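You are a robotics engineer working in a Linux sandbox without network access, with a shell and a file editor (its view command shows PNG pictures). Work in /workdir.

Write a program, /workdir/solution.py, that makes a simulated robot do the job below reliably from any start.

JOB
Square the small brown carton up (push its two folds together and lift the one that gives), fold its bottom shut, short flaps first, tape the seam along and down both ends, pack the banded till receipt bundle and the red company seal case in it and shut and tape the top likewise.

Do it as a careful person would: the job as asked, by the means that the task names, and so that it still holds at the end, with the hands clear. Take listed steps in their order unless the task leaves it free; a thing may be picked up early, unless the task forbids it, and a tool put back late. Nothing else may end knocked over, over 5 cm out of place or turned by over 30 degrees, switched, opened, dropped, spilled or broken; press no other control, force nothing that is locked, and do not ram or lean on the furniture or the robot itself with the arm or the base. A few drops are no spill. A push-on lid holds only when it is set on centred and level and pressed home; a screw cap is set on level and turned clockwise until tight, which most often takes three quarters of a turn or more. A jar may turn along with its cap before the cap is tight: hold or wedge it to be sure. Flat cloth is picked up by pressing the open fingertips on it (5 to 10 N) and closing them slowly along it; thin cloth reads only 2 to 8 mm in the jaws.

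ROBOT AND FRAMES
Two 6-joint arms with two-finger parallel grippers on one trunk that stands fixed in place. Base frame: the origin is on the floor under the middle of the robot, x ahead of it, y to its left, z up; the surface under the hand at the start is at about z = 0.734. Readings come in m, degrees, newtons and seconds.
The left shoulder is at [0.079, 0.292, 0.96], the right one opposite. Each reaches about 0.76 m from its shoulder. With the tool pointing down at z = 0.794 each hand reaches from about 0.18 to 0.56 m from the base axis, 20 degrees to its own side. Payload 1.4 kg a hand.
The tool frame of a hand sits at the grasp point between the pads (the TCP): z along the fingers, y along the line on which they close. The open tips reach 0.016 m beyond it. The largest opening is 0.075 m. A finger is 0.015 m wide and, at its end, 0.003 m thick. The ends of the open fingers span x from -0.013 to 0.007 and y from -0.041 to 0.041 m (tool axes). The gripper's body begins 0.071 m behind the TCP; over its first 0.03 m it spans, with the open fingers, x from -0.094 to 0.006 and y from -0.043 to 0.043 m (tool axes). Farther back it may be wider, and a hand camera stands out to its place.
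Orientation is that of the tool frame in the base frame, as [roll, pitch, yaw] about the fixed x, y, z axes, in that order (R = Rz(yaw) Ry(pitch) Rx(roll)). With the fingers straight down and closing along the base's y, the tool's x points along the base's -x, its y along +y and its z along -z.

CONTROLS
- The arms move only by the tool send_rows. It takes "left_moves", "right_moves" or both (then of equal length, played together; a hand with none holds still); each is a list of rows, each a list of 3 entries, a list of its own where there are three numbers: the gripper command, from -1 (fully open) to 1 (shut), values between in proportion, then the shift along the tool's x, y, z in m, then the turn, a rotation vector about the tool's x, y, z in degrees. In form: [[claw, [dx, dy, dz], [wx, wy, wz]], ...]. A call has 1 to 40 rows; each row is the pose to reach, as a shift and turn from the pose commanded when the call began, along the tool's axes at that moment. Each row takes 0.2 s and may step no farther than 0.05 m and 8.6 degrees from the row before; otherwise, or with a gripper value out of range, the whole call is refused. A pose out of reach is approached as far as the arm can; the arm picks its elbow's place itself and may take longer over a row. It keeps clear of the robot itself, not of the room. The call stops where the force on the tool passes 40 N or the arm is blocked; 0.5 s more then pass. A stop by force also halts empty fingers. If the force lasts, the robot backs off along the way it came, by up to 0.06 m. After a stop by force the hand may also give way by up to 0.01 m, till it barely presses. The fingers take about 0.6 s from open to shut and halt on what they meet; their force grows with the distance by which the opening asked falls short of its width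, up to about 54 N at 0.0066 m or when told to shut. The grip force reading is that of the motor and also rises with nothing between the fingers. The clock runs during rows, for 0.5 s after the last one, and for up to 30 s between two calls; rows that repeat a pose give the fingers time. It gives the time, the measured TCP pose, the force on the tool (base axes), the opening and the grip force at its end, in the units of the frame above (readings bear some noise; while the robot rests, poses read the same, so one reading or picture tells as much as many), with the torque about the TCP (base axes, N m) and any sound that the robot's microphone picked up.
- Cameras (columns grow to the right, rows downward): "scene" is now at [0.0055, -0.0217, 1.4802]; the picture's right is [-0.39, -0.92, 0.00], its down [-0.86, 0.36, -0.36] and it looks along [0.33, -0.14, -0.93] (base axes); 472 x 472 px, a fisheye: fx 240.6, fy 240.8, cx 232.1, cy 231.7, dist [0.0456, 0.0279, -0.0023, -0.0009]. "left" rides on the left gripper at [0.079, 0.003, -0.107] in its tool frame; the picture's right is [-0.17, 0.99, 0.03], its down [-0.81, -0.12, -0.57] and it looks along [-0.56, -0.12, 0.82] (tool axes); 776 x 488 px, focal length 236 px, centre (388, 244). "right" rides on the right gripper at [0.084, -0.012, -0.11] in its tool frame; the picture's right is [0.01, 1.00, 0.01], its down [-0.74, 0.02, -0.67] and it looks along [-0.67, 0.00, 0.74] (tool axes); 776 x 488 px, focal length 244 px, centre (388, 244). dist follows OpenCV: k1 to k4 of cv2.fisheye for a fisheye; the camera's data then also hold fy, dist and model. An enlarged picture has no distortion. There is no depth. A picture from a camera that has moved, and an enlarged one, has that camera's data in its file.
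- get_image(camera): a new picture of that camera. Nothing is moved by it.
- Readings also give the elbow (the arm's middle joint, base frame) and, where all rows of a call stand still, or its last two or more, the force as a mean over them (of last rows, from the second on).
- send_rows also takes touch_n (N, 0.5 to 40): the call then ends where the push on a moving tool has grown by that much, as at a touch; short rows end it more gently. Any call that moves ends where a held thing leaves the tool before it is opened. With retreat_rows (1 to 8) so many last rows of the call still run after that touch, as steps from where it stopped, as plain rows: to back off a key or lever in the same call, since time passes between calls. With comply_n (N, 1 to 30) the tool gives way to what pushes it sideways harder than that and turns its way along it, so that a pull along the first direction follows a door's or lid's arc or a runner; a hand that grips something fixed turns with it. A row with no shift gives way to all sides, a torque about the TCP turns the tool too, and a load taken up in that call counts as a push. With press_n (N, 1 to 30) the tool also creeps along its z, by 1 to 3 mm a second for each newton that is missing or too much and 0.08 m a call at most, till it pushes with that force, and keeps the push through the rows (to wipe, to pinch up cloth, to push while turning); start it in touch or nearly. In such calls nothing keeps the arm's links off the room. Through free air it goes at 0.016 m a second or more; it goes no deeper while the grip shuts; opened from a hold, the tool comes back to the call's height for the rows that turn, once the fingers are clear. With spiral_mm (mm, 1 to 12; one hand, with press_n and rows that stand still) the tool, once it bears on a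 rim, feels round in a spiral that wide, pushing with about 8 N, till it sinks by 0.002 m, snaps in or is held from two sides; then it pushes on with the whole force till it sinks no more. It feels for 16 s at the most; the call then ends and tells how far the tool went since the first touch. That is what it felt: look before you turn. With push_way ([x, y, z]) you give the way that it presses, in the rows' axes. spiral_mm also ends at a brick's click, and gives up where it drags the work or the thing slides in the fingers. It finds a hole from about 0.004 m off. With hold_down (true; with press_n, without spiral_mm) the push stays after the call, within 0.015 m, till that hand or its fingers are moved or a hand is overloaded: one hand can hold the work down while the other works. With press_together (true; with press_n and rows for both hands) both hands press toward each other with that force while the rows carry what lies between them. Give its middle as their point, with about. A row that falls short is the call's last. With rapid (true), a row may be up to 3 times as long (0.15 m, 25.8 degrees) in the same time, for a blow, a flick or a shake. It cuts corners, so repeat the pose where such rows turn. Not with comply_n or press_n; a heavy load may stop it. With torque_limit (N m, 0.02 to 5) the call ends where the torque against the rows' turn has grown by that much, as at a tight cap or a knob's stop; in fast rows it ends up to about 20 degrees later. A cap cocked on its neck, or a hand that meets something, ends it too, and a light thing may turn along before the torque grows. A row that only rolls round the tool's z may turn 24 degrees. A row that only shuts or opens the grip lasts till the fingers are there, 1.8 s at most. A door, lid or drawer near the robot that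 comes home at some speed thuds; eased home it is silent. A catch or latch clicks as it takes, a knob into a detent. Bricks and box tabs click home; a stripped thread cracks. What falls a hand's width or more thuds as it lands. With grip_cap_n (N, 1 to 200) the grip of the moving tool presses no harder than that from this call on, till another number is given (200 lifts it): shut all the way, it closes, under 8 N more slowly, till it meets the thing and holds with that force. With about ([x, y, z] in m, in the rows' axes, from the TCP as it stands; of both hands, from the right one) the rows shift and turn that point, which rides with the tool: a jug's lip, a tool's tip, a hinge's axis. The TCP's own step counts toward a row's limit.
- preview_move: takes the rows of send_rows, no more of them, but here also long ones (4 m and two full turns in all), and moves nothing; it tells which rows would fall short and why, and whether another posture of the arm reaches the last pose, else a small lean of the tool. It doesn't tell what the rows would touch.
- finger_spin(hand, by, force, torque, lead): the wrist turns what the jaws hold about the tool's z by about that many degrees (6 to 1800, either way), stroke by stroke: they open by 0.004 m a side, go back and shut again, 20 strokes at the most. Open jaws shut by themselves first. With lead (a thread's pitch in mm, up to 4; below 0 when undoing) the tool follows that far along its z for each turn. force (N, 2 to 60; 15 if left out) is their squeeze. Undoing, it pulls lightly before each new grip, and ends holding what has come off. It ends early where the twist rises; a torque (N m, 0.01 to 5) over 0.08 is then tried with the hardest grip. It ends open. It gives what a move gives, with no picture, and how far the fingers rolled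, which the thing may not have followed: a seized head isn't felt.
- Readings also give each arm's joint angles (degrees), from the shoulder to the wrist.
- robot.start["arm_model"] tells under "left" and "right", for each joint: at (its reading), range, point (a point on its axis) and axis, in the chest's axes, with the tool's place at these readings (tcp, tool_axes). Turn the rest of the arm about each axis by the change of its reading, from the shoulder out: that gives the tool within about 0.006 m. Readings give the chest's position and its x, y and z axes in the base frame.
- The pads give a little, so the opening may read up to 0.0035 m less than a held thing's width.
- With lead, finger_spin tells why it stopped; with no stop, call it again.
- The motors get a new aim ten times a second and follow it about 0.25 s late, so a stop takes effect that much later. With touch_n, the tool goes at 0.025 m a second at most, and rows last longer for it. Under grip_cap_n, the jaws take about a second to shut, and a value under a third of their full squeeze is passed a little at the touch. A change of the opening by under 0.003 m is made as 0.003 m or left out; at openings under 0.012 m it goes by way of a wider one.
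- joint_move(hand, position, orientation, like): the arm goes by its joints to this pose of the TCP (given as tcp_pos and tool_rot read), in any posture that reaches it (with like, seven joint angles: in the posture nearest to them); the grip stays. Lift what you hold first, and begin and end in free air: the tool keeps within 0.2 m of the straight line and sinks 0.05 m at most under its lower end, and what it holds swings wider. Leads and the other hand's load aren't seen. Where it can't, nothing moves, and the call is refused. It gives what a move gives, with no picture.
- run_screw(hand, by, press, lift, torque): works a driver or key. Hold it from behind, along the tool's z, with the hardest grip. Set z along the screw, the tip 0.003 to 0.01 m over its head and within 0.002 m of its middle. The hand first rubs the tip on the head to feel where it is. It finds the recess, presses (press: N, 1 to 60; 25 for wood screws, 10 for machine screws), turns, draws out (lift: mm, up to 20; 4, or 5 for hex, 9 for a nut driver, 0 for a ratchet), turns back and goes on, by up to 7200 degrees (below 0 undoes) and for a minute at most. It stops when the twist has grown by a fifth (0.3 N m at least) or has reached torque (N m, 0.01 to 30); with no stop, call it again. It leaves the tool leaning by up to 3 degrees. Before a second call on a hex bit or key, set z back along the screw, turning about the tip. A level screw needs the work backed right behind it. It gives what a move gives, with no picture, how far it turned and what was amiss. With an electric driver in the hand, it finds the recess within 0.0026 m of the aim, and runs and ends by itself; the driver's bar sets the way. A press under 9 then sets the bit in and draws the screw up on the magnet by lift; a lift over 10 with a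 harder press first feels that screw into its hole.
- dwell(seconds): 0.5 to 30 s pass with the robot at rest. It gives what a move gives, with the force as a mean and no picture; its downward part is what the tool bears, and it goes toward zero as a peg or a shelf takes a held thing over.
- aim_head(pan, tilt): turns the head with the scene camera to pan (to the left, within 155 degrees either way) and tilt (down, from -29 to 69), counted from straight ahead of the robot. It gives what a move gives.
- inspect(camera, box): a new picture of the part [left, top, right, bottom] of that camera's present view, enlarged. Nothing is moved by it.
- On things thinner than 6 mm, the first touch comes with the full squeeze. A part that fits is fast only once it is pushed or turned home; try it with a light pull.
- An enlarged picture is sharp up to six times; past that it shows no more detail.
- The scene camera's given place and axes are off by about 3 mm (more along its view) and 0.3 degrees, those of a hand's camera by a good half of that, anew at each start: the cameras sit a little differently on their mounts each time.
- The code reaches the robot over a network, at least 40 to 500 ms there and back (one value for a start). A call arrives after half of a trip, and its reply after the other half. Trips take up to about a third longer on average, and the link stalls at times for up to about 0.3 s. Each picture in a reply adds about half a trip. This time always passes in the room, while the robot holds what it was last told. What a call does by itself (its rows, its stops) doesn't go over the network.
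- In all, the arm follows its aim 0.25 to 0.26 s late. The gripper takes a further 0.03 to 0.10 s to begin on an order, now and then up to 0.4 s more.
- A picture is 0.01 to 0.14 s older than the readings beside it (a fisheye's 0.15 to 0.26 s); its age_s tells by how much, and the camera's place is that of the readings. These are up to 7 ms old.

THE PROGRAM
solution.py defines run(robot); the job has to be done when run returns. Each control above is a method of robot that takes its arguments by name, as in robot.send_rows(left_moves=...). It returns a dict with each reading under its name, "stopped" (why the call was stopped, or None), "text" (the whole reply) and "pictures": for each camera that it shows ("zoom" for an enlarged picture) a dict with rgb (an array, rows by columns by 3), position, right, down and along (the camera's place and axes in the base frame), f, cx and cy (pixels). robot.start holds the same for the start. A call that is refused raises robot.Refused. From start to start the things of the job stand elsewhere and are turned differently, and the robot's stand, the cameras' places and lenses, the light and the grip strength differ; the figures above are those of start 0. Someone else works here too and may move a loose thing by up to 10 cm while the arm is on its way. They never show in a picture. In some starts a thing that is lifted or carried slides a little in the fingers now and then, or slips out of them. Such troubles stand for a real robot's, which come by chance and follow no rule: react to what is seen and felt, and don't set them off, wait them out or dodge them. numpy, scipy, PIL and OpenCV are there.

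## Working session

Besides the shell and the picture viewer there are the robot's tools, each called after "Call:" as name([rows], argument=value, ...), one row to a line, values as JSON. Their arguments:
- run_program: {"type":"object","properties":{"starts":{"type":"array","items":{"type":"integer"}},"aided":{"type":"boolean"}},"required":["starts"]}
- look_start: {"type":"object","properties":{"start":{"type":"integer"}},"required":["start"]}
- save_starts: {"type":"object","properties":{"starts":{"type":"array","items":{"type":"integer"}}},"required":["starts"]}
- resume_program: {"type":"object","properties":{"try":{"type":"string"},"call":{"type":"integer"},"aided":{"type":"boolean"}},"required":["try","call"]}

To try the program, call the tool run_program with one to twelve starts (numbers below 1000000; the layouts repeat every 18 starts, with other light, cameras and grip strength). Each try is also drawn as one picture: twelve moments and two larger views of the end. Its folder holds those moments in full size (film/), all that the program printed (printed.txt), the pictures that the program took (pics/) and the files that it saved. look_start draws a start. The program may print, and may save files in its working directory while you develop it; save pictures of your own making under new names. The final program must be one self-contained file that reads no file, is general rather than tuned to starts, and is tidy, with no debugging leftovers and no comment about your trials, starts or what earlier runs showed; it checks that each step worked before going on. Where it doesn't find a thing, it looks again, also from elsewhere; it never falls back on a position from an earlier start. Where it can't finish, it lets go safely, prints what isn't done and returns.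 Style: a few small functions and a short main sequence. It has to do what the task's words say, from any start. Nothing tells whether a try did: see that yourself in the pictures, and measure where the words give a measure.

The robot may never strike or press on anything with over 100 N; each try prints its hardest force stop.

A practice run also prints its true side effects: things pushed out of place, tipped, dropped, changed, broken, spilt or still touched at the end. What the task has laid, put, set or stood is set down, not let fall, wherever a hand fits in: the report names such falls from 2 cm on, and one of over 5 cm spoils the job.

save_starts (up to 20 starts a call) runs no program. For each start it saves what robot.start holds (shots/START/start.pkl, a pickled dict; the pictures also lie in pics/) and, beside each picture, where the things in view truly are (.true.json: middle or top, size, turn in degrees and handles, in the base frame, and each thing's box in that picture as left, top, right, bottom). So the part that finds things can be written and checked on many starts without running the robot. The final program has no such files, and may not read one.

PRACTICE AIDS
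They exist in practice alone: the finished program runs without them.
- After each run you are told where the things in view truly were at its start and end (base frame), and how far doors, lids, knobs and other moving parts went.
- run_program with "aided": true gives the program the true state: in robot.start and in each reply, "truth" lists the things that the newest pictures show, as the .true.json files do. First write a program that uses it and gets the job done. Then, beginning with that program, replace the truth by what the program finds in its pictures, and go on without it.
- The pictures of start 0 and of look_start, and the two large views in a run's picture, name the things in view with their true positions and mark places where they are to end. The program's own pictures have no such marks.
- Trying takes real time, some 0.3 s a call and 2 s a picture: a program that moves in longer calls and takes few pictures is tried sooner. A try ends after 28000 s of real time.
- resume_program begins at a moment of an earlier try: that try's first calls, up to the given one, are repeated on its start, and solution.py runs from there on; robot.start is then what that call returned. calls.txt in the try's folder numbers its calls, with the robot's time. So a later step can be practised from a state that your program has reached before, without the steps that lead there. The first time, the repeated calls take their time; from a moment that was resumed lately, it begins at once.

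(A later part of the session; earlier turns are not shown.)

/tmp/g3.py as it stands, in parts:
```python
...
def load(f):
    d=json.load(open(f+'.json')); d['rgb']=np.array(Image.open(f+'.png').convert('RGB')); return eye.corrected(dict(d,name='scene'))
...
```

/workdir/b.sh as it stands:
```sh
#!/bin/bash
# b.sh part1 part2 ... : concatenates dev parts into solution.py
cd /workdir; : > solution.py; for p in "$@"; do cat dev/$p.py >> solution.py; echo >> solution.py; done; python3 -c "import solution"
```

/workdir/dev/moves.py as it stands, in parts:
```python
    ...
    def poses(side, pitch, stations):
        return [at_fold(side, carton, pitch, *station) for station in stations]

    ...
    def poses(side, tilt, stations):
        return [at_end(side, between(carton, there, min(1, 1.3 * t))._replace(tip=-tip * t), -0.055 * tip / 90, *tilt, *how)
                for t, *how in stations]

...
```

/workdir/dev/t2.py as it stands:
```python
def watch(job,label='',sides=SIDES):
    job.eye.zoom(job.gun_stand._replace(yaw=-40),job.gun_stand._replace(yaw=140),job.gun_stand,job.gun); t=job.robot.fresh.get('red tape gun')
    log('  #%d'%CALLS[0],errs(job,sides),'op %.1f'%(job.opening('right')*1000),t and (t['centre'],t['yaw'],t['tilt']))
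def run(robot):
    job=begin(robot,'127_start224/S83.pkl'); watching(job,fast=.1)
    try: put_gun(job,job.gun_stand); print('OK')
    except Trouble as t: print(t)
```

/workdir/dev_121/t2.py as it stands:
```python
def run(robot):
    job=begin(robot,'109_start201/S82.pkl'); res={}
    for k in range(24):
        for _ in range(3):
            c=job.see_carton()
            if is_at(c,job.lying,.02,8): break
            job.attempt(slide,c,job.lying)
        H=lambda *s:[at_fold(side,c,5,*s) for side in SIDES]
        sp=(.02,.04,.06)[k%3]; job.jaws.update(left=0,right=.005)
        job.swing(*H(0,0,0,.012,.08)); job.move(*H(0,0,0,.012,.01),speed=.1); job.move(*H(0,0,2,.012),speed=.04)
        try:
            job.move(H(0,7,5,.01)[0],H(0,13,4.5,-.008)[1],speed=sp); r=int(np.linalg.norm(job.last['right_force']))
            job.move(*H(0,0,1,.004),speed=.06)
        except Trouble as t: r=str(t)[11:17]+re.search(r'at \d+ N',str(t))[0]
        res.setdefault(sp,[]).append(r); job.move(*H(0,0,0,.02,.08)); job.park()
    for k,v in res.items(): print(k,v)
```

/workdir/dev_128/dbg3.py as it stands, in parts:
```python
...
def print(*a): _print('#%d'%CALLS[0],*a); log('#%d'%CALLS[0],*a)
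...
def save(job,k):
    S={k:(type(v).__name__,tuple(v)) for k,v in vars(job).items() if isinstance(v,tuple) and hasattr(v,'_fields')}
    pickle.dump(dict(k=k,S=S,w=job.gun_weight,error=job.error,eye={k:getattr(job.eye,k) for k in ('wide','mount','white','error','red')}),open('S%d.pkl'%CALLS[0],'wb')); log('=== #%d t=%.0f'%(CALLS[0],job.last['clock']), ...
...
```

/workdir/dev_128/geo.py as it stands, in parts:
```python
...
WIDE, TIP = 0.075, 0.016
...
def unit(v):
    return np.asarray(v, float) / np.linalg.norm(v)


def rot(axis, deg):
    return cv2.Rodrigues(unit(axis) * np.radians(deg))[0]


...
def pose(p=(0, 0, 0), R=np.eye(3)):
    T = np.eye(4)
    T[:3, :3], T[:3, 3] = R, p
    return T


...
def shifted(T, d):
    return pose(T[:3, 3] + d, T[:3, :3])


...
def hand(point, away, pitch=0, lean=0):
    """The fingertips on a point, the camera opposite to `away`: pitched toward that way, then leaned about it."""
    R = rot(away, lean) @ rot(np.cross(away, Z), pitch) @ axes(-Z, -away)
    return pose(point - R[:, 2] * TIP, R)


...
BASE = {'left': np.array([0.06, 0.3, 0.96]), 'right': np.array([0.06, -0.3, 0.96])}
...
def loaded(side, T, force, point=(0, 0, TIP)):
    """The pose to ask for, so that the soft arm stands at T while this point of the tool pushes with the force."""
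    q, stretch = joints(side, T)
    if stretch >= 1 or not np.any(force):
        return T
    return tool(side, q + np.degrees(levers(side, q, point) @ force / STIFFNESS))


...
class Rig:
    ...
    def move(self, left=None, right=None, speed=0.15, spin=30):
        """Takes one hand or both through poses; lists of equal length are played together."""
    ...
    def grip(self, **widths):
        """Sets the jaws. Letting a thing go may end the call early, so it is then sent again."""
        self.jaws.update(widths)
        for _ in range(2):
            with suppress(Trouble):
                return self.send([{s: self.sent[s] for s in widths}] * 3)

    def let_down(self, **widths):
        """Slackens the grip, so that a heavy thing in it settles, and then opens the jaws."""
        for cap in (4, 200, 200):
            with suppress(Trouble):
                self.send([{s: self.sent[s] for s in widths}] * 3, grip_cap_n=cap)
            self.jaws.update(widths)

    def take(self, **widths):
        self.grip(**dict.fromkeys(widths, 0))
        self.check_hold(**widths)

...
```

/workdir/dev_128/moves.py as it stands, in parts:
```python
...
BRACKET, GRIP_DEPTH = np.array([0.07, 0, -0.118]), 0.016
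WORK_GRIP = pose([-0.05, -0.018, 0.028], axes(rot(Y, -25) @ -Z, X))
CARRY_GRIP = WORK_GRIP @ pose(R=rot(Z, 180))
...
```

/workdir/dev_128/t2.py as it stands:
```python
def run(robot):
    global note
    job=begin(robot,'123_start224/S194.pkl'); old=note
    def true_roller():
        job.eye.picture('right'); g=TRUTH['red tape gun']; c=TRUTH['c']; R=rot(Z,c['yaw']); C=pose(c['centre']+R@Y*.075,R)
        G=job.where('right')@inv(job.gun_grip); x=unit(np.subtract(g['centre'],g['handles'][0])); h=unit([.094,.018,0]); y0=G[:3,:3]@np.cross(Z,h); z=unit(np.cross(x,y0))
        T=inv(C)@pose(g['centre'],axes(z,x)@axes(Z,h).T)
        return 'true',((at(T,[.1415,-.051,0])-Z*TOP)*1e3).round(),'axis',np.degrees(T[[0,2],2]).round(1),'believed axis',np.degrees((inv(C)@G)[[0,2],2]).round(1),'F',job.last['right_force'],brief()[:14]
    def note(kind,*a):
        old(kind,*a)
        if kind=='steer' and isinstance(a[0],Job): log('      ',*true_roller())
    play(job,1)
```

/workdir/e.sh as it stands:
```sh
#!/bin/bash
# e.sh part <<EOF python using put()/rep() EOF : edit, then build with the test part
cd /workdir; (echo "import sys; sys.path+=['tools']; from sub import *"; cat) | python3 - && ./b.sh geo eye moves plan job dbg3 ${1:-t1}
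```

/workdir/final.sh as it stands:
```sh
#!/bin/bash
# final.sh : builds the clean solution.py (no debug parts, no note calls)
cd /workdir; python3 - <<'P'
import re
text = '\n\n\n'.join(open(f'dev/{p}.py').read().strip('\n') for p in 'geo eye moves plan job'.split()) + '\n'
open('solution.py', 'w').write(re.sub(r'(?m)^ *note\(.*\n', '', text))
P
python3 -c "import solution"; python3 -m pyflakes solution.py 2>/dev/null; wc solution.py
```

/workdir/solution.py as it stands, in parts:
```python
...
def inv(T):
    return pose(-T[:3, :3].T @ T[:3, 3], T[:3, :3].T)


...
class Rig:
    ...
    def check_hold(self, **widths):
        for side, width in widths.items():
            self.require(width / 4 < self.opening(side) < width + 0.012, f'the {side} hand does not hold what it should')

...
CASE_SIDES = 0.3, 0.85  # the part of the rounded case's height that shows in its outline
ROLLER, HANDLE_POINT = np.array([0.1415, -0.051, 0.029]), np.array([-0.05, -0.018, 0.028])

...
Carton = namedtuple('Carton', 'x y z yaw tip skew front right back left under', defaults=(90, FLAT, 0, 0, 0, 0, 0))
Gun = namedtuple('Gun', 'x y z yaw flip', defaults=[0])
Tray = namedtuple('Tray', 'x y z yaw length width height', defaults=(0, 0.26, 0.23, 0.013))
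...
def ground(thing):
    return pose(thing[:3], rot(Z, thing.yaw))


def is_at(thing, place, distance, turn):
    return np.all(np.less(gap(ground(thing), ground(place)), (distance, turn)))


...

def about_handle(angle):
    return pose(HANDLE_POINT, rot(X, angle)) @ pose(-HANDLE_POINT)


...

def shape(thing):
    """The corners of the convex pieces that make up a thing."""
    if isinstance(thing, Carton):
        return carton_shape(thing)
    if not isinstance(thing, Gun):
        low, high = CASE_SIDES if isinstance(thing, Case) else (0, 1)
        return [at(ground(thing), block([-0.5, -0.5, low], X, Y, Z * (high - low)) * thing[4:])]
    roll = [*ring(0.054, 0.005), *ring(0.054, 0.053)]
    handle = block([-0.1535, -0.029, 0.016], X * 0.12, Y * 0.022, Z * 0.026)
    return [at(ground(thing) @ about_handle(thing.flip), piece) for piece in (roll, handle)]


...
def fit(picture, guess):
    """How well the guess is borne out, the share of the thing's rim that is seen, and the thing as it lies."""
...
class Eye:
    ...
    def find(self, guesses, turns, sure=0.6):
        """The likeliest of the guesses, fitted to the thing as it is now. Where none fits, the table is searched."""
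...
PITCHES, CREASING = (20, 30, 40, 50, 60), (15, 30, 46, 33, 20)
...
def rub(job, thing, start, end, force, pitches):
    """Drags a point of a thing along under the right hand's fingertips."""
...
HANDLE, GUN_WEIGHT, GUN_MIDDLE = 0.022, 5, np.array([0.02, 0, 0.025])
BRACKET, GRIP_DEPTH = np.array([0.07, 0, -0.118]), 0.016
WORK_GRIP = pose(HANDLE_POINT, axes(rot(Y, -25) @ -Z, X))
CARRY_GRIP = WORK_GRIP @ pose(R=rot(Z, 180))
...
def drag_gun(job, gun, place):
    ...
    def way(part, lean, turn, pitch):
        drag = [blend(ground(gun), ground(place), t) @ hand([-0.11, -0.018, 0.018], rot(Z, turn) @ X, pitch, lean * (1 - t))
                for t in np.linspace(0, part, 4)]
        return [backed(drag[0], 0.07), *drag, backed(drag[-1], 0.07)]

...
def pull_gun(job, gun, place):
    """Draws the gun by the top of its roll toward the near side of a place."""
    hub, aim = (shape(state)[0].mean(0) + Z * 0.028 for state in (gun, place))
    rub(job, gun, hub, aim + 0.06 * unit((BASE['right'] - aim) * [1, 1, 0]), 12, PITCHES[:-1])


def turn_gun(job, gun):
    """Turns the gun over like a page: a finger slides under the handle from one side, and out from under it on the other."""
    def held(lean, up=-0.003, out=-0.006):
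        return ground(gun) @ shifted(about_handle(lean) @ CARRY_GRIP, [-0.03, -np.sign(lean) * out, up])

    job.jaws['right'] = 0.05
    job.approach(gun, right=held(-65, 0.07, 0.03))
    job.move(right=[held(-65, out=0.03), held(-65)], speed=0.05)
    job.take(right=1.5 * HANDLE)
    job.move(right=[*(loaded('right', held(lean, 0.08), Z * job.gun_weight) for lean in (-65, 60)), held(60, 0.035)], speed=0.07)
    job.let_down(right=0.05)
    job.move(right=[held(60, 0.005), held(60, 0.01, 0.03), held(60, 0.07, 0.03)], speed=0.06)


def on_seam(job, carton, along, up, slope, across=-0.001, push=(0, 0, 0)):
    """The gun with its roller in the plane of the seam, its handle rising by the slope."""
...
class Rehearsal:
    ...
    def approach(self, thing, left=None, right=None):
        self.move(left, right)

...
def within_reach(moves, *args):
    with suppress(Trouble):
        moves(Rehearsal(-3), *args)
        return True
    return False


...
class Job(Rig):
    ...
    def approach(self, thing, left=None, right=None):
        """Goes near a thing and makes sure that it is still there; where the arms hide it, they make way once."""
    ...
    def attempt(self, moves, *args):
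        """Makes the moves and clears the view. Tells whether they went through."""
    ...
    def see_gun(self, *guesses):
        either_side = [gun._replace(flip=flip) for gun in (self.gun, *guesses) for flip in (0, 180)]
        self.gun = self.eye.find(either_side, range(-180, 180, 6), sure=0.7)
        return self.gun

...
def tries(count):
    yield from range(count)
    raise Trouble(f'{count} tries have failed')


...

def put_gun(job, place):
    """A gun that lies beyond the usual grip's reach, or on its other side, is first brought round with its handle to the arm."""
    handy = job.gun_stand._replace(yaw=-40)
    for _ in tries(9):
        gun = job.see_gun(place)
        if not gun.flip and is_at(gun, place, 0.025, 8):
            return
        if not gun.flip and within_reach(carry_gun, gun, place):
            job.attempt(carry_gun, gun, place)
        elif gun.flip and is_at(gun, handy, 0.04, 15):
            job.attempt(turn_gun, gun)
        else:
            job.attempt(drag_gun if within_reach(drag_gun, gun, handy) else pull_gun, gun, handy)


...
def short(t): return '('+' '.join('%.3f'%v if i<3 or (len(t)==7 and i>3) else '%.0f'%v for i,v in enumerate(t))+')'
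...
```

```bash
cd /workdir && grep -v "weight\|grip\|still" $(ls -d runs/* | tail -1)/log.txt | cut -c1-150
```

```text
 #87 see 0.82 (0.461 -0.581 0.738 40 0) | ([0.467, -0.584, 0.766], 39.0, 0)
 #102 see 0.87 (0.412 -0.529 0.738 73 0) | ([0.418, -0.532, 0.766], 72.0, 0)
 #108 see 0.86 (0.613 -0.620 0.738 72 0) | 
#108 pushed out to (0.613 -0.620 0.738 72 0)
 #109 see 0.85 (0.613 -0.620 0.738 72 0) | 
 #115 see 0.87 (0.479 -0.594 0.738 91 0) | ([0.486, -0.597, 0.766], 91.0, 0)
 #124 see 0.94 (0.477 -0.604 0.738 24 0) | 
 #137 see 0.82 (0.460 -0.580 0.738 40 0) | ([0.466, -0.583, 0.766], 39.0, 0)
#137 back
#158 dropped at 2 None
 #159 see 0.80 (0.492 -0.630 0.738 77 0) | 
 #164 see 0.86 (0.457 -0.601 0.738 82 0) | ([0.464, -0.605, 0.766], 81.0, 0)
 #173 see 0.94 (0.464 -0.589 0.738 25 0) | ([0.47, -0.592, 0.766], 24.0, 0)
 #186 see 0.82 (0.460 -0.581 0.738 40 0) | ([0.466, -0.584, 0.766], 39.0, 0)
#186 back
#207 dropped at 5 None
 #208 see 0.52 (0.530 -0.606 0.738 67 0) | 
 #211 see 0.53 (0.529 -0.605 0.738 68 0) | 
 #216 see 0.53 (0.529 -0.605 0.738 68 0) | 
#223 drag_gun: the right hand does not hold what it should
 #232 see 0.53 (0.534 -0.607 0.738 74 0) | 
 #235 see 0.52 (0.534 -0.607 0.738 74 0) | 
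 #240 see 0.52 (0.534 -0.607 0.738 74 0) | 
#244 drag_gun: the right hand does not hold what it should
 #253 see 0.48 (0.537 -0.609 0.738 80 0) | 
 #256 see 0.47 (0.537 -0.608 0.738 80 0) | 
 #261 see 0.47 (0.537 -0.608 0.738 80 0) | 
 #266 see 0.47 (0.537 -0.608 0.738 80 0) | 
 #271 see 0.32 (0.432 -0.569 0.738 103 0) | ([0.43, -0.547, 0.786], 112.0, 90)
 #274 see 0.29 (0.417 -0.574 0.738 110 180) | ([0.43, -0.547, 0.786], 112.0, 90)
 #279 see 0.29 (0.417 -0.574 0.738 110 180) | ([0.43, -0.547, 0.786], 112.0, 90)
 #284 see 0.29 (0.417 -0.574 0.738 110 180) | ([0.43, -0.547, 0.786], 112.0, 90)
#284 T the gun is not to be seen as it should be
```

```bash
cd /workdir && python3 - <<'E'
import glob,subprocess,pickle
from PIL import Image
import numpy as np
L=pickle.load(open('runs/137_start227/L.pkl','rb'))
print([l['n'] for l in L])
ims=[l['p']['rgb'] for l in L if l['n'] in (208,256,274)]
Image.fromarray(np.hstack(ims)).save('/tmp/m.png')
print(L[-1]['truth'].get('red tape gun'))
E
grep -n "!!" runs/137_start227/log.txt | cut -c1-250
```

```text
[208, 211, 216, 232, 235, 240, 253, 256, 261, 266, 271, 274, 279, 284]
{'name': 'red tape gun', 'centre': [0.43, -0.547, 0.786], 'size': [0.307, 0.125, 0.058], 'yaw': 112.0, 'tilt': 90, 'foot_top_z': [0.673, 0.9], 'handles': [[0.466, -0.634, 0.769]]}
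44:  !! ['stops so far: 1, the hardest at 40 N', 'stopped in row 1 (right hand): the force on the tool passed its limit at 40 N (the readings are from after the stop); the commanded pose is now the measured one'] ['drag_gun:980', 'take:275', 'grip:26
```

View /tmp/m.png

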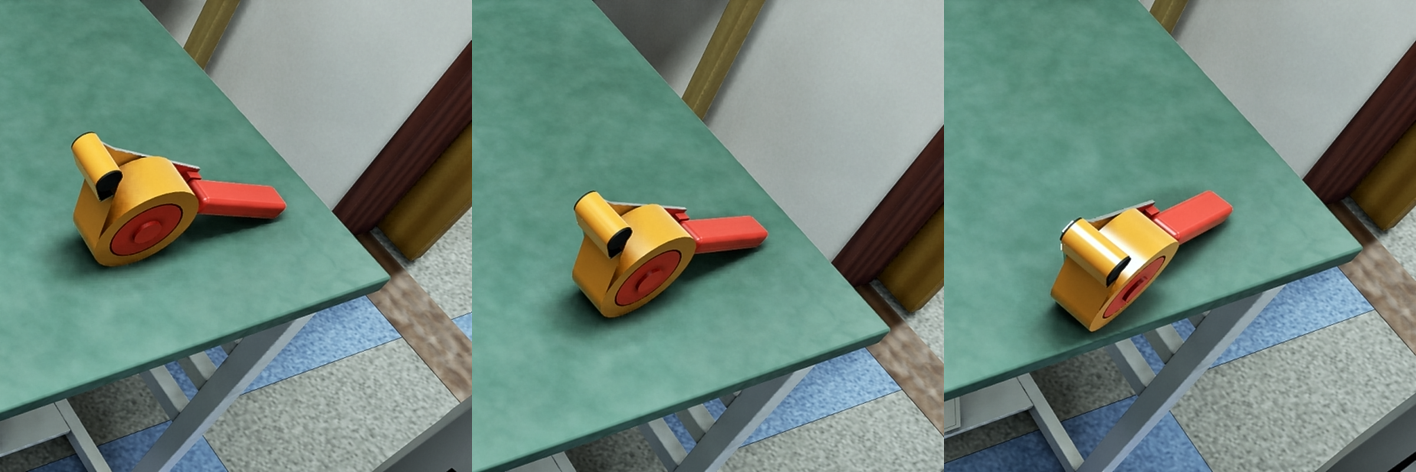

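```bash
cd /workdir && sed -i "s/127_start224/127_start227/" dev/t2.py && ./e.sh t2 <<'E'
f='geo' if "def shape(" in open('dev/geo.py').read() else 'eye'
rep(f,'''def about_handle(angle):
    return pose(HANDLE_POINT, rot(X, angle)) @ pose(-HANDLE_POINT)
''','''def about_handle(turn, rise=0):
    return pose(HANDLE_REAR, rot(Y, -rise) @ rot(X, turn)) @ pose(-HANDLE_REAR)
''')
rep(f,'''ROLLER, HANDLE_POINT = np.array([0.1415, -0.051, 0.029]), np.array([-0.05, -0.018, 0.028])''',
 '''ROLLER, HANDLE_REAR = np.array([0.1415, -0.051, 0.029]), np.array([-0.11, -0.018, 0.028])
FACE_UP, FACE_DOWN, ON_EDGE = FLIPS = 0, 180, 270  # how far a gun at rest may be turned about its handle''')
rep(f,"'x y z yaw flip', defaults=[0]","'x y z yaw flip', defaults=[FACE_UP]")
rep(f,'about_handle(thing.flip)','about_handle(thing.flip, 21 * (thing.flip == ON_EDGE))')
rep('moves','pose(HANDLE_POINT, axes','pose([-0.05, -0.018, 0.028], axes')
rep('moves','hand([-0.11, -0.018, 0.018], rot','hand(HANDLE_REAR - 0.01 * Z, rot')
rep('moves','''    hub, aim = (shape(state)[0].mean(0) + Z * 0.028 for state in (gun, place))
    rub(job, gun, hub, aim + 0.06 * unit((BASE['right'] - aim) * [1, 1, 0]), 12, PITCHES[:-1])''',
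'''    top, aim = (np.r_[shape(state)[0].mean(0)[:2], shape(gun)[0][:, 2].max()] for state in (gun, place))
    rub(job, gun, top, aim + 0.1 * unit((BASE['right'] - aim) * [1, 1, 0]), 12, PITCHES[:-1])''')
put('moves','''def turn_gun(job, gun):
    """Turns the gun over like a page: a finger slides under the handle from one side, and out from under it on the other."""
    def held(lean, up=-0.003, out=-0.006):
        return ground(gun) @ shifted(about_handle(lean) @ CARRY_GRIP, [-0.03, -np.sign(lean) * out, up])

    first = -65 if gun.flip == FACE_DOWN else 0
    job.jaws['right'] = 0.05
    job.approach(gun, right=held(first, 0.07, 0.03))
    job.move(right=[held(first, out=0.03), held(first)], speed=0.05)
    job.take(right=1.5 * HANDLE)
    aloft = [loaded('right', held(lean, 0.08), Z * job.gun_weight) for lean in (first, 60)]
    job.move(right=[*aloft, held(60, 0.035)], speed=0.07)
    job.let_down(right=0.05)
    job.move(right=[held(60, 0.005), held(60, 0.01, 0.03), held(60, 0.07, 0.03)], speed=0.06)
''')
rep('job','''        either_side = [gun._replace(flip=flip) for gun in (self.gun, *guesses) for flip in (0, 180)]
        self.gun = self.eye.find(either_side,''','''        guesses = [gun._replace(flip=flip) for gun in (self.gun, *guesses) for flip in FLIPS]
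        self.gun = self.eye.find(guesses,''')
put('job','''def put_gun(job, place):
    """A gun that lies beyond the usual grip's reach, or not face up, is first brought round with its handle to the arm."""
    handy = job.gun_stand._replace(yaw=-40)
    for _ in tries(9):
        gun = job.see_gun(place)
        if gun.flip == FACE_UP and is_at(gun, place, 0.025, 8):
            return
        if gun.flip == FACE_UP and within_reach(carry_gun, gun, place):
            job.attempt(carry_gun, gun, place)
        elif gun.flip != FACE_UP and is_at(gun, handy, 0.04, 15):
            job.attempt(turn_gun, gun)
        else:
            job.attempt(drag_gun if within_reach(drag_gun, gun, handy) else pull_gun, gun, handy)
''')
E
cat > /tmp/g5.py <<'E'
import pickle,time
from solution import *
import builtins; print=builtins.print
L=pickle.load(open('runs/137_start227/L.pkl','rb'))
for l in L:
    if l['n'] in (208,256,271):
        t=time.time(); print(l['n'],[(round(float(r[1]),2),short(r[2])) for f in FLIPS for r in [fit(l['p'],Gun(*l['thing'][1][:4],f))]],round(time.time()-t,2))
E
PYTHONPATH=$PYTHONPATH:/workdir python3 /tmp/g5.py
```

```text
208 [(0.54, '(0.530 -0.606 0.738 67 0)'), (0.33, '(0.495 -0.607 0.738 88 180)'), (0.78, '(0.494 -0.584 0.738 91 270)')] 0.12
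256 [(0.47, '(0.537 -0.609 0.738 80 0)'), (0.27, '(0.506 -0.616 0.738 101 180)'), (0.82, '(0.504 -0.589 0.738 101 270)')] 0.12
271 [(0.23, '(0.447 -0.553 0.738 89 0)'), (0.28, '(0.417 -0.574 0.738 110 180)'), (0.58, '(0.407 -0.551 0.738 112 270)')] 0.09
```

Call:
resume_program(try="137_start227", call=207, aided=true)

```text
start 227: the program ran to its end; ended at 640 s after 126 calls; force stops 0; side effects: none; picture: runs/138_start227/film.png
truly, at the start (base frame, m): small brown carton middle [0.516, -0.062, 0.739], turned -95.0 degrees; banded till receipt bundle middle [0.648, 0.311, 0.762], turned 46.0 degrees; small brown carton inside top [0.471, -0.058, 0.815], turned -95.0 degrees; red company seal case middle [0.524, 0.325, 0.755], turned -95.0 degrees; small brown carton back bottom flap middle [0.415, -0.204, 0.748], turned to 0.0 degrees (shut 90.0, open 0.0); small brown carton front bottom flap middle [0.427, -0.055, 0.739], turned to 0.0 degrees (shut 90.0, open 0.0); small brown carton left bottom flap middle [0.433, -0.025, 0.745], turned to 0.0 degrees (shut 90.0, open 0.0); small brown carton right bottom flap middle [0.417, -0.235, 0.741], turned to -0.0 degrees (shut 90.0, open 0.0); small brown carton back wall middle [0.504, -0.211, 0.748], turned to 178.0 degrees (shut 90.0, open 0.0); small brown carton left wall middle [0.518, -0.032, 0.745], turned to 2.0 degrees (shut 90.0, open 0.0); small brown carton back top flap middle [0.592, -0.218, 0.748], turned to 0.0 degrees (shut 90.0, open 0.0); small brown carton front top flap middle [0.604, -0.069, 0.739], turned to 0.0 degrees (shut 90.0, open 0.0); small brown carton left top flap middle [0.603, -0.039, 0.745], turned to 0.0 degrees (shut 90.0, open 0.0)
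truly, at the end (base frame, m): banded till receipt bundle middle [0.648, 0.311, 0.762], turned 46.0 degrees; small brown carton inside top [0.471, -0.058, 0.815], turned -95.0 degrees; red company seal case middle [0.524, 0.325, 0.755], turned -95.0 degrees; red tape gun middle [0.475, -0.606, 0.781], turned 14.0 degrees
truly, parts that move: small brown carton back bottom flap turns from 90 (shut) to 0 (open) degrees: 0 at the start, 0 to 0 on the way, 0 at the end; small brown carton front bottom flap turns from 90 (shut) to 0 (open) degrees: 0 at the start, 0 to 0 on the way, 0 at the end; small brown carton left bottom flap turns from 90 (shut) to 0 (open) degrees: 0 at the start, 0 to 0 on the way, 0 at the end; small brown carton right bottom flap turns from 90 (shut) to 0 (open) degrees: -0 at the start, -0 to -0 on the way, -0 at the end; small brown carton back wall turns from 90 (shut) to 0 (open) degrees: 178 at the start, 178 to 178 on the way, 178 at the end; small brown carton left wall turns from 90 (shut) to 0 (open) degrees: 2 at the start, 2 to 2 on the way, 2 at the end; small brown carton back top flap turns from 90 (shut) to 0 (open) degrees: 0 at the start, 0 to 0 on the way, 0 at the end; small brown carton front top flap turns from 90 (shut) to 0 (open) degrees: 0 at the start, 0 to 0 on the way, 0 at the end
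#103 drag_gun: the right hand does not hold what it should
#117 drag_gun: the right hand does not hold what it should
#131 drag_gun: the right hand does not hold what it should
#145 drag_gun: the right hand does not hold what it should
#159 drag_gun: the right hand does not hold what it should
#173 drag_gun: the right hand does not hold what it should
#187 drag_gun: the right hand does not hold what it should
#201 drag_gun: the right hand does not hold what it should
#209 9 tries have failed
```

```bash
cd /workdir && grep -v "weight\|grip\|still" $(ls -d runs/* | tail -1)/log.txt | cut -c1-150
```

```text
 #87 see 0.78 (0.494 -0.584 0.738 91 270) | 
  #91 r e[ 0 -2  4] F[-10   9   3] op 49.9 ([0.519, -0.588, 0.786], 91.0, 90)
  #94 r e[ 9 -4  7] F[ 2 -3 -2] op 39.4 ([0.494, -0.593, 0.787], 31.0, 84)
 #98 see 0.77 (0.471 -0.568 0.738 31 270) | ([0.488, -0.589, 0.784], 32.0, 90)
  #102 r e[-4 -1 13] F[-2 -3  9] op 50.2 ([0.488, -0.589, 0.784], 32.0, 90)
#103 drag_gun: the right hand does not hold what it should
 #112 see 0.75 (0.471 -0.569 0.738 28 270) | ([0.487, -0.591, 0.784], 30.0, 90)
  #116 r e[-4 -1 11] F[-4  2  9] op 49.9 ([0.487, -0.591, 0.784], 30.0, 90)
#117 drag_gun: the right hand does not hold what it should
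 #126 see 0.75 (0.471 -0.572 0.738 27 270) | ([0.486, -0.594, 0.784], 29.0, 90)
  #130 r e[-4  0 11] F[-2 -2  8] op 49.9 ([0.486, -0.594, 0.784], 29.0, 90)
#131 drag_gun: the right hand does not hold what it should
 #140 see 0.75 (0.470 -0.574 0.738 25 270) | ([0.485, -0.597, 0.783], 28.0, 90)
  #144 r e[-5  1 10] F[-6  3  8] op 49.9 ([0.485, -0.597, 0.783], 28.0, 90)
#145 drag_gun: the right hand does not hold what it should
 #154 see 0.74 (0.469 -0.573 0.738 21 270) | ([0.483, -0.597, 0.783], 25.0, 90)
  #158 r e[-5 -1  7] F[-3  0  7] op 49.9 ([0.483, -0.597, 0.783], 25.0, 90)
#159 drag_gun: the right hand does not hold what it should
 #168 see 0.75 (0.468 -0.573 0.738 18 270) | ([0.481, -0.598, 0.782], 22.0, 90)
  #172 r e[-4  1  6] F[-3  0  7] op 49.9 ([0.481, -0.598, 0.782], 22.0, 90)
#173 drag_gun: the right hand does not hold what it should
 #182 see 0.74 (0.467 -0.577 0.738 16 270) | ([0.479, -0.601, 0.782], 21.0, 90)
  #186 r e[-2  2  5] F[-3  0  7] op 49.9 ([0.479, -0.601, 0.782], 21.0, 90)
#187 drag_gun: the right hand does not hold what it should
 #196 see 0.72 (0.467 -0.581 0.738 14 270) | ([0.477, -0.606, 0.782], 19.0, 90)
  #200 r e[-4  3  3] F[-2  0  6] op 49.9 ([0.478, -0.606, 0.782], 19.0, 90)
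#201 drag_gun: the right hand does not hold what it should
#209 9 tries have failed
```

```bash
cd /workdir && ./e.sh t2 <<'E'
rep('moves','''    job.jaws['right'] = 0.05
    job.approach(gun, right=poses[0])''','''    job.jaws['right'] = 0.066
    job.approach(gun, right=poses[0])''')
rep('moves','''    job.grip(right=0.05)
    job.move(right=poses[-1])''','''    job.grip(right=0.066)
    job.move(right=poses[-1])''')
rep('moves','''    first = -65 if gun.flip == FACE_DOWN else 0
    job.jaws['right'] = 0.05
''','''    first, job.jaws['right'] = (-65, 0.05) if gun.flip == FACE_DOWN else (0, WIDE)
''')
E
```

```text
(no output)
```

Call:
resume_program(try="137_start227", call=207, aided=true)

```text
start 227: the program ran to its end; ended at 536 s after 74 calls; force stops 0; side effects: none; picture: runs/139_start227/film.png
truly, at the start (base frame, m): small brown carton middle [0.516, -0.062, 0.739], turned -95.0 degrees; banded till receipt bundle middle [0.648, 0.311, 0.762], turned 46.0 degrees; small brown carton inside top [0.471, -0.058, 0.815], turned -95.0 degrees; red company seal case middle [0.524, 0.325, 0.755], turned -95.0 degrees; small brown carton back bottom flap middle [0.415, -0.204, 0.748], turned to 0.0 degrees (shut 90.0, open 0.0); small brown carton front bottom flap middle [0.427, -0.055, 0.739], turned to 0.0 degrees (shut 90.0, open 0.0); small brown carton left bottom flap middle [0.433, -0.025, 0.745], turned to 0.0 degrees (shut 90.0, open 0.0); small brown carton right bottom flap middle [0.417, -0.235, 0.741], turned to -0.0 degrees (shut 90.0, open 0.0); small brown carton back wall middle [0.504, -0.211, 0.748], turned to 178.0 degrees (shut 90.0, open 0.0); small brown carton left wall middle [0.518, -0.032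, 0.745], turned to 2.0 degrees (shut 90.0, open 0.0); small brown carton back top flap middle [0.592, -0.218, 0.748], turned to 0.0 degrees (shut 90.0, open 0.0); small brown carton front top flap middle [0.604, -0.069, 0.739], turned to 0.0 degrees (shut 90.0, open 0.0); small brown carton left top flap middle [0.603, -0.039, 0.745], turned to 0.0 degrees (shut 90.0, open 0.0)
truly, at the end (base frame, m): small brown carton middle [0.516, -0.062, 0.739], turned -95.0 degrees; banded till receipt bundle middle [0.648, 0.311, 0.762], turned 46.0 degrees; small brown carton inside top [0.471, -0.058, 0.815], turned -95.0 degrees; red company seal case middle [0.524, 0.325, 0.755], turned -95.0 degrees; red tape gun middle [0.466, -0.581, 0.766], turned 39.0 degrees
truly, parts that move: small brown carton back bottom flap turns from 90 (shut) to 0 (open) degrees: 0 at the start, 0 to 0 on the way, 0 at the end; small brown carton front bottom flap turns from 90 (shut) to 0 (open) degrees: 0 at the start, 0 to 0 on the way, 0 at the end; small brown carton left bottom flap turns from 90 (shut) to 0 (open) degrees: 0 at the start, 0 to 0 on the way, 0 at the end; small brown carton right bottom flap turns from 90 (shut) to 0 (open) degrees: -0 at the start, -0 to -0 on the way, -0 at the end; small brown carton back wall turns from 90 (shut) to 0 (open) degrees: 178 at the start, 178 to 178 on the way, 178 at the end; small brown carton left wall turns from 90 (shut) to 0 (open) degrees: 2 at the start, 2 to 2 on the way, 2 at the end; small brown carton back top flap turns from 90 (shut) to 0 (open) degrees: 0 at the start, 0 to 0 on the way, 0 at the end; small brown carton front top flap turns from 90 (shut) to 0 (open) degrees: 0 at the start, 0 to 0 on the way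, 0 at the end
#157 OK
```

```bash
cd /workdir && grep -v "weight\|grip\|still" $(ls -d runs/* | tail -1)/log.txt | cut -c1-150
```

```text
 #87 see 0.78 (0.494 -0.584 0.738 91 270) | 
  #91 r e[ 0 -2  5] F[-10   9   3] op 65.7 ([0.519, -0.588, 0.786], 91.0, 90)
  #94 r e[11 -3  8] F[ 4 -4 -1] op 39.7 ([0.495, -0.592, 0.788], 32.0, 83)
 #98 see 0.78 (0.472 -0.567 0.738 30 270) | ([0.488, -0.589, 0.784], 31.0, 90)
  #102 r e[0 1 0] F[-1  0  3] op 65.7 ([0.488, -0.589, 0.784], 31.0, 90)
  #105 r e[2 2 0] F[ 5 -4 -2] op 33.8 ([0.456, -0.587, 0.784], -40.0, 88)
 #109 see 0.51 (0.455 -0.567 0.738 -35 270) | ([0.454, -0.586, 0.782], -35.0, 90)
 #112 see 0.49 (0.455 -0.567 0.738 -35 270) | ([0.454, -0.586, 0.782], -35.0, 90)
 #117 see 0.49 (0.455 -0.567 0.738 -35 270) | ([0.454, -0.586, 0.782], -35.0, 90)
 #122 see 0.49 (0.455 -0.567 0.738 -35 270) | ([0.454, -0.586, 0.782], -35.0, 90)
  #129 r e[-1  2 -2] F[-1 -1  2] op 74.7 ([0.454, -0.586, 0.782], -35.0, 90)
  #132 r e[-12   9 -15] F[0 0 1] op 33.8 ([0.436, -0.59, 0.785], -59.0, 31)
  #137 r e[ 2 -2 -2] F[ 2  0 -4] op 50.2 ([0.433, -0.604, 0.766], -70.0, 0)
 #139 see 0.76 (0.429 -0.604 0.738 -69 0) | ([0.433, -0.604, 0.766], -70.0, 0)
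  #143 r e[-2  3 -3] F[ 0 -1  3] op 60.1 ([0.433, -0.604, 0.766], -70.0, 0)
  #146 r e[-15  16 -20] F[-2  0 -8] op 22.0 ([0.441, -0.608, 0.771], -70.0, 1)
  #148 r e[-16  16 -22] F[ -1   0 -10] op 22.0 ([0.439, -0.607, 0.8], -70.0, 1)
  #150 r e[-16  16 -22] F[ -2   0 -10] op 22.0 ([0.436, -0.605, 0.811], -70.0, 1)
  #153 r e[-3 -1 -3] F[0 1 2] op 22.0 ([0.466, -0.58, 0.766], 39.0, 0)
 #157 see 0.82 (0.460 -0.578 0.738 40 0) | ([0.466, -0.581, 0.766], 39.0, 0)
#157 OK
```

```bash
cd /workdir && ./e.sh all <<'E'
rep('job','''        self.gun_grip = WORK_GRIP @ inv(self.first_seen_grip)''','''        self.check_hold(right=HANDLE)
        self.gun_grip = WORK_GRIP @ inv(self.first_seen_grip)''')
E
./final.sh; awk 'length>130{print FILENAME": "FNR": "length}' solution.py; cp -r dev dev_140; md5sum solution.py; sed -n '/^def carry_gun/,/^def on_seam/p' solution.py
```

```text
 1581  8550 70094 solution.py
4dfc5d290e3a3520a141b832fc82c5e3  solution.py
def carry_gun(job, gun, place):
    lift_gun(job, gun, CARRY_GRIP)
    set_gun(job, place, CARRY_GRIP)


def drag_gun(job, gun, place):
    """Drags the gun by its handle toward a place. The hand may lean, and rights itself on the way."""
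    def way(part, lean, turn, pitch):
        drag = [blend(ground(gun), ground(place), t) @ hand(HANDLE_REAR - 0.01 * Z, rot(Z, turn) @ X, pitch, lean * (1 - t))
                for t in np.linspace(0, part, 4)]
        return [backed(drag[0], 0.07), *drag, backed(drag[-1], 0.07)]

    tilts = (0, 20), (0, 40), (0, 0), (180, -20), (180, 0), (180, 20)
    poses = easiest('right', (way(part, lean, *tilt) for part in (1, 0.5) for lean in (0, 15, -15, 30, -30) for tilt in tilts))
    job.jaws['right'] = 0.066
    job.approach(gun, right=poses[0])
    job.move(right=poses[1], speed=0.06)
    job.take(right=1.5 * HANDLE)
    job.move(right=poses[2:-1], speed=0.08)
    job.grip(right=0.066)
    job.move(right=poses[-1])


def pull_gun(job, gun, place):
    """Draws the gun by the top of its roll toward the near side of a place."""
    top, aim = (np.r_[shape(state)[0].mean(0)[:2], shape(gun)[0][:, 2].max()] for state in (gun, place))
    rub(job, gun, top, aim + 0.1 * unit((BASE['right'] - aim) * [1, 1, 0]), 12, PITCHES[:-1])


def turn_gun(job, gun):
    """Turns the gun over like a page: a finger slides under the handle from one side, and out from under it on the other."""
    def held(lean, up=-0.003, out=-0.006):
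        return ground(gun) @ shifted(about_handle(lean) @ CARRY_GRIP, [-0.03, -np.sign(lean) * out, up])

    first, job.jaws['right'] = (-65, 0.05) if gun.flip == FACE_DOWN else (0, WIDE)
    job.approach(gun, right=held(first, 0.07, 0.03))
    job.move(right=[held(first, out=0.03), held(first)], speed=0.05)
    job.take(right=1.5 * HANDLE)
    aloft = [loaded('right', held(lean, 0.08), Z * job.gun_weight) for lean in (first, 60)]
    job.move(right=[*aloft, held(60, 0.035)], speed=0.07)
    job.let_down(right=0.05)
    job.move(right=[held(60, 0.005), held(60, 0.01, 0.03), held(60, 0.07, 0.03)], speed=0.06)


def on_seam(job, carton, along, up, slope, across=-0.001, push=(0, 0, 0)):
```

Call:
run_program(starts=[228,233,234,235])

```text
start 228: the program ran to its end; ended at 1122 s after 479 calls; force stops 0; side effects: none; picture: runs/140_start228/film.png
truly, at the start (base frame, m): small brown carton middle [0.396, 0.0, 0.738], turned -90.0 degrees; banded till receipt bundle middle [0.459, 0.316, 0.761], turned 58.0 degrees; small brown carton inside top [0.352, 0.0, 0.815], turned -90.0 degrees; red company seal case middle [0.366, 0.337, 0.755], turned 81.0 degrees; red tape gun middle [0.381, -0.451, 0.765], turned 17.0 degrees; small brown carton right wall middle [0.397, -0.18, 0.741], turned to 2.0 degrees (shut 90.0, open 0.0); small brown carton right bottom flap middle [0.312, -0.18, 0.741], turned to -0.0 degrees (shut 90.0, open 0.0); small brown carton right top flap middle [0.482, -0.18, 0.741], turned to -0.0 degrees (shut 90.0, open 0.0); small brown carton back wall middle [0.397, -0.15, 0.747], turned to 178.0 degrees (shut 90.0, open 0.0); small brown carton back bottom flap middle [0.308, -0.15, 0.747], turned to 0.0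 degrees (shut 90.0, open 0.0); small brown carton back top flap middle [0.486, -0.149, 0.747], turned to 0.0 degrees (shut 90.0, open 0.0); outgoing goods tray middle [0.437, 0.282, 0.742], turned 104.0 degrees
truly, at the end (base frame, m): small brown carton middle [0.487, -0.085, 0.789], turned -43.0 degrees; red company seal case middle [0.432, -0.145, 0.795], turned 47.0 degrees; red tape gun middle [0.377, -0.448, 0.765], turned 17.0 degrees; outgoing goods tray middle [0.437, 0.282, 0.742], turned 104.0 degrees
truly, parts that move: small brown carton right wall turns from 90 (shut) to 0 (open) degrees: 2 at the start, 2 to 128.7 on the way, 87.4 at the end; small brown carton right bottom flap turns from 90 (shut) to 0 (open) degrees: -0 at the start, -0 to 163.5 on the way, 90.7 at the end; small brown carton right top flap turns from 90 (shut) to 0 (open) degrees: -0 at the start, -0 to 164.5 on the way, 94 at the end; small brown carton back wall turns from 90 (shut) to 0 (open) degrees: 178 at the start, 51.3 to 178 on the way, 92.6 at the end; small brown carton back bottom flap turns from 90 (shut) to 0 (open) degrees: 0 at the start, -13.4 to 90.4 on the way, 90.1 at the end; small brown carton back top flap turns from 90 (shut) to 0 (open) degrees: 0 at the start, -0.8 to 90.4 on the way, 90.3 at the end; small brown carton left top flap turns from 90 (shut) to 0 (open) degrees: 0 at the start, -1.4 to 162 on the way, 94.2 at the end; small brown carton left wall turns from 90 (shut) to 0 (open) degrees: 2 at the start, 2 to 128.7 on the way, 87.4 at the end

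start 233: the program ran to its end; ended at 870 s after 401 calls; force stops 0; side effects: returns seal on the floor; returns seal was dropped, not set down; banded till receipt bundle was let fall 2 cm into its place; picture: runs/140_start233/film.png
truly, at the start (base frame, m): small brown carton middle [0.518, -0.227, 0.735], turned -129.0 degrees; banded till receipt bundle middle [0.57, 0.044, 0.758], turned 22.0 degrees; small brown carton inside top [0.483, -0.199, 0.812], turned -129.0 degrees; red company seal case middle [0.563, 0.125, 0.751], turned -142.0 degrees; small brown carton back bottom flap middle [0.354, -0.287, 0.745], turned to 0.0 degrees (shut 90.0, open 0.0); small brown carton back wall middle [0.423, -0.343, 0.745], turned to 178.0 degrees (shut 90.0, open 0.0); small brown carton front bottom flap middle [0.449, -0.171, 0.735], turned to 0.0 degrees (shut 90.0, open 0.0); small brown carton left bottom flap middle [0.471, -0.15, 0.742], turned to 0.0 degrees (shut 90.0, open 0.0); small brown carton left wall middle [0.537, -0.204, 0.742], turned to 2.0 degrees (shut 90.0, open 0.0); small brown carton back top flap middle [0.492, -0.399, 0.745], turned to 0.0 degrees (shut 90.0, open 0.0); small brown carton front top flap middle [0.587, -0.283, 0.735], turned to 0.0 degrees (shut 90.0, open 0.0); small brown carton left top flap middle [0.603, -0.257, 0.742], turned to 0.0 degrees (shut 90.0, open 0.0)
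truly, at the end (base frame, m): small brown carton middle [0.485, -0.107, 0.786], turned -43.0 degrees; banded till receipt bundle middle [0.437, -0.165, 0.758], turned 50.0 degrees; small brown carton inside top [0.433, -0.163, 0.741], turned -43.0 degrees; red company seal case middle [0.351, 0.302, 0.017], turned -25.0 degrees; small brown carton back top flap middle [0.386, -0.223, 0.875], turned to 1.1 degrees (shut 90.0, open 0.0)
truly, parts that move: small brown carton back bottom flap turns from 90 (shut) to 0 (open) degrees: 0 at the start, -12.8 to 90.4 on the way, 90.3 at the end; small brown carton back wall turns from 90 (shut) to 0 (open) degrees: 178 at the start, 45.3 to 178 on the way, 92.6 at the end; small brown carton front bottom flap turns from 90 (shut) to 0 (open) degrees: 0 at the start, -6.8 to 90.4 on the way, 90.3 at the end; small brown carton left bottom flap turns from 90 (shut) to 0 (open) degrees: 0 at the start, 0 to 161.7 on the way, 90.2 at the end; small brown carton left wall turns from 90 (shut) to 0 (open) degrees: 2 at the start, 2 to 134.7 on the way, 87.4 at the end; small brown carton back top flap turns from 90 (shut) to 0 (open) degrees: 0 at the start, -0.3 to 2.3 on the way, 1.1 at the end; small brown carton front top flap turns from 90 (shut) to 0 (open) degrees: 0 at the start, -14.4 to 3.5 on the way, -10.8 at the end; small brown carton left top flap turns from 90 (shut) to 0 (open) degrees: 0 at the start, -1.4 to 0 on the way, -1.3 at the end
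bring_near: the left hand does not hold what it should
pack: stopped in row 8 (left hand): the held thing left the tool; the commanded pose is now the measured one
Given up: the case is not to be seen as it should be. Not done: pack the goods, fold the top shut, tape the top.

start 234: the program ran to its end; ended at 1107 s after 469 calls; force stops 0; side effects: none; picture: runs/140_start234/film.png
truly, at the start (base frame, m): small brown carton middle [0.494, -0.112, 0.736], turned -79.0 degrees; banded till receipt bundle middle [0.491, 0.178, 0.761], turned 153.0 degrees; small brown carton inside top [0.45, -0.12, 0.813], turned -79.0 degrees; red company seal case middle [0.581, 0.116, 0.753], turned -116.0 degrees; small brown carton front bottom flap middle [0.406, -0.128, 0.736], turned to 0.0 degrees (shut 90.0, open 0.0); small brown carton left bottom flap middle [0.405, -0.098, 0.742], turned to 0.0 degrees (shut 90.0, open 0.0); small brown carton back bottom flap middle [0.434, -0.276, 0.745], turned to 0.0 degrees (shut 90.0, open 0.0); small brown carton left wall middle [0.488, -0.082, 0.742], turned to 2.0 degrees (shut 90.0, open 0.0); small brown carton back wall middle [0.521, -0.259, 0.745], turned to 178.0 degrees (shut 90.0, open 0.0); small brown carton left top flap middle [0.572, -0.067, 0.742], turned to 0.0 degrees (shut 90.0, open 0.0); small brown carton front top flap middle [0.581, -0.095, 0.736], turned to 0.0 degrees (shut 90.0, open 0.0); small brown carton back top flap middle [0.609, -0.243, 0.745], turned to 0.0 degrees (shut 90.0, open 0.0); red tape gun middle [0.486, -0.45, 0.763], turned 31.0 degrees; outgoing goods tray middle [0.558, 0.192, 0.741], turned -117.0 degrees
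truly, at the end (base frame, m): small brown carton middle [0.488, -0.085, 0.787], turned -43.0 degrees; red company seal case middle [0.433, -0.147, 0.797], turned -132.0 degrees
truly, parts that move: small brown carton front bottom flap turns from 90 (shut) to 0 (open) degrees: 0 at the start, -6.4 to 90.4 on the way, 90.1 at the end; small brown carton left bottom flap turns from 90 (shut) to 0 (open) degrees: 0 at the start, 0 to 163.1 on the way, 90.6 at the end; small brown carton back bottom flap turns from 90 (shut) to 0 (open) degrees: 0 at the start, -12.5 to 90.5 on the way, 90.1 at the end; small brown carton left wall turns from 90 (shut) to 0 (open) degrees: 2 at the start, 2 to 135 on the way, 87.4 at the end; small brown carton back wall turns from 90 (shut) to 0 (open) degrees: 178 at the start, 45 to 178 on the way, 92.6 at the end; small brown carton left top flap turns from 90 (shut) to 0 (open) degrees: 0 at the start, -1.4 to 162.9 on the way, 95.1 at the end; small brown carton front top flap turns from 90 (shut) to 0 (open) degrees: 0 at the start, -13.8 to 90.5 on the way, 90.4 at the end; small brown carton back top flap turns from 90 (shut) to 0 (open) degrees: 0 at the start, -0.3 to 90.4 on the way, 90.3 at the end

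start 235: the program ran to its end; ended at 1195 s after 485 calls; force stops 0; side effects: none; picture: runs/140_start235/film.png
truly, at the start (base frame, m): small brown carton middle [0.546, -0.217, 0.728], turned -94.0 degrees; banded till receipt bundle middle [0.623, 0.161, 0.751], turned 99.0 degrees; small brown carton inside top [0.502, -0.214, 0.805], turned -94.0 degrees; red company seal case middle [0.522, 0.099, 0.745], turned -166.0 degrees; small brown carton left bottom flap middle [0.464, -0.181, 0.735], turned to 0.0 degrees (shut 90.0, open 0.0); small brown carton front bottom flap middle [0.458, -0.211, 0.728], turned to 0.0 degrees (shut 90.0, open 0.0); small brown carton back bottom flap middle [0.448, -0.36, 0.737], turned to 0.0 degrees (shut 90.0, open 0.0); small brown carton left wall middle [0.548, -0.187, 0.735], turned to 2.0 degrees (shut 90.0, open 0.0); small brown carton back wall middle [0.536, -0.366, 0.737], turned to 178.0 degrees (shut 90.0, open 0.0); small brown carton left top flap middle [0.633, -0.192, 0.735], turned to 0.0 degrees (shut 90.0, open 0.0); small brown carton front top flap middle [0.635, -0.223, 0.728], turned to 0.0 degrees (shut 90.0, open 0.0); small brown carton back top flap middle [0.625, -0.372, 0.737], turned to 0.0 degrees (shut 90.0, open 0.0)
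truly, at the end (base frame, m): small brown carton middle [0.49, -0.086, 0.779], turned -43.0 degrees; red company seal case middle [0.434, -0.145, 0.788], turned -133.0 degrees
truly, parts that move: small brown carton left bottom flap turns from 90 (shut) to 0 (open) degrees: 0 at the start, 0 to 162.4 on the way, 90.4 at the end; small brown carton front bottom flap turns from 90 (shut) to 0 (open) degrees: 0 at the start, -4.6 to 90.4 on the way, 90 at the end; small brown carton back bottom flap turns from 90 (shut) to 0 (open) degrees: 0 at the start, -15 to 90.4 on the way, 90.1 at the end; small brown carton left wall turns from 90 (shut) to 0 (open) degrees: 2 at the start, 2 to 135 on the way, 87.4 at the end; small brown carton back wall turns from 90 (shut) to 0 (open) degrees: 178 at the start, 45 to 178 on the way, 92.6 at the end; small brown carton left top flap turns from 90 (shut) to 0 (open) degrees: 0 at the start, -1.4 to 163.1 on the way, 95.1 at the end; small brown carton front top flap turns from 90 (shut) to 0 (open) degrees: 0 at the start, -17.3 to 90.5 on the way, 90.4 at the end; small brown carton back top flap turns from 90 (shut) to 0 (open) degrees: 0 at the start, -1.2 to 90.4 on the way, 90.3 at the end
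```

```bash
cd /workdir; python3 - <<'E'
import glob,subprocess
fs=sorted(glob.glob('runs/140_start233/pics/*.png'))
print([(i,f.split('/')[-1][:-4]) for i,f in enumerate(fs)][-42:])
E
sed -n 325,380p runs/140_start233/calls.txt | tr '\n' ';'
```

```text
[(75, '315_zoom'), (76, '317_scene'), (77, '318_zoom'), (78, '320_scene'), (79, '321_zoom'), (80, '323_scene'), (81, '325_zoom'), (82, '327_zoom'), (83, '330_left'), (84, '340_scene'), (85, '341_zoom'), (86, '342_zoom'), (87, '344_zoom'), (88, '346_left'), (89, '351_zoom'), (90, '359_zoom'), (91, '360_zoom'), (92, '362_scene'), (93, '363_zoom'), (94, '365_scene'), (95, '367_zoom'), (96, '369_zoom'), (97, '372_left'), (98, '385_scene'), (99, '386_zoom'), (100, '387_zoom'), (101, '389_zoom'), (102, '391_zoom'), (103, '394_left'), (104, '409_zoom'), (105, '410_zoom'), (106, '412_scene'), (107, '413_zoom'), (108, '415_scene'), (109, '416_zoom'), (110, '419_left'), (111, '421_zoom'), (112, '424_right'), (113, '426_zoom'), (114, '435_zoom'), (115, '437_zoom'), (116, '449_zoom')]
325 740.2 s send_rows;326 741.3 s dwell;327 741.4 s get_image;328 743.9 s send_rows;329 745.5 s send_rows;330 747.3 s send_rows;331 748.1 s joint_move;332 749.7 s send_rows;333 752.7 s send_rows;334 753.5 s joint_move;335 754.5 s send_rows;336 757.5 s send_rows;337 762.3 s send_rows;338 763.4 s dwell;339 763.5 s get_image;340 763.7 s inspect;341 763.8 s inspect;342 768.8 s send_rows;343 768.9 s inspect;344 774.0 s send_rows;345 774.0 s inspect;346 778.9 s send_rows;347 780.0 s dwell;348 780.1 s get_image;349 782.5 s send_rows;350 784.1 s send_rows;351 787.0 s send_rows;352 787.8 s joint_move;353 788.5 s joint_move;354 789.9 s send_rows;355 790.7 s joint_move;356 791.9 s send_rows;357 794.9 s send_rows;358 795.7 s joint_move;359 796.7 s send_rows;360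 799.6 s send_rows;361 804.5 s send_rows;362 804.5 s inspect;363 804.7 s inspect;364 805.9 s dwell;365 806.0 s get_image;366 806.2 s inspect;367 807.3 s dwell;368 807.4 s get_image;369 807.6 s inspect;370 812.3 s send_rows;371 813.4 s dwell;372 813.5 s get_image;373 818.1 s send_rows;374 818.3 s inspect;375 823.0 s send_rows;376 824.1 s dwell;377 824.1 s get_image;378 828.8 s send_rows;379 829.0 s inspect;380 830.4 s send_rows;
```

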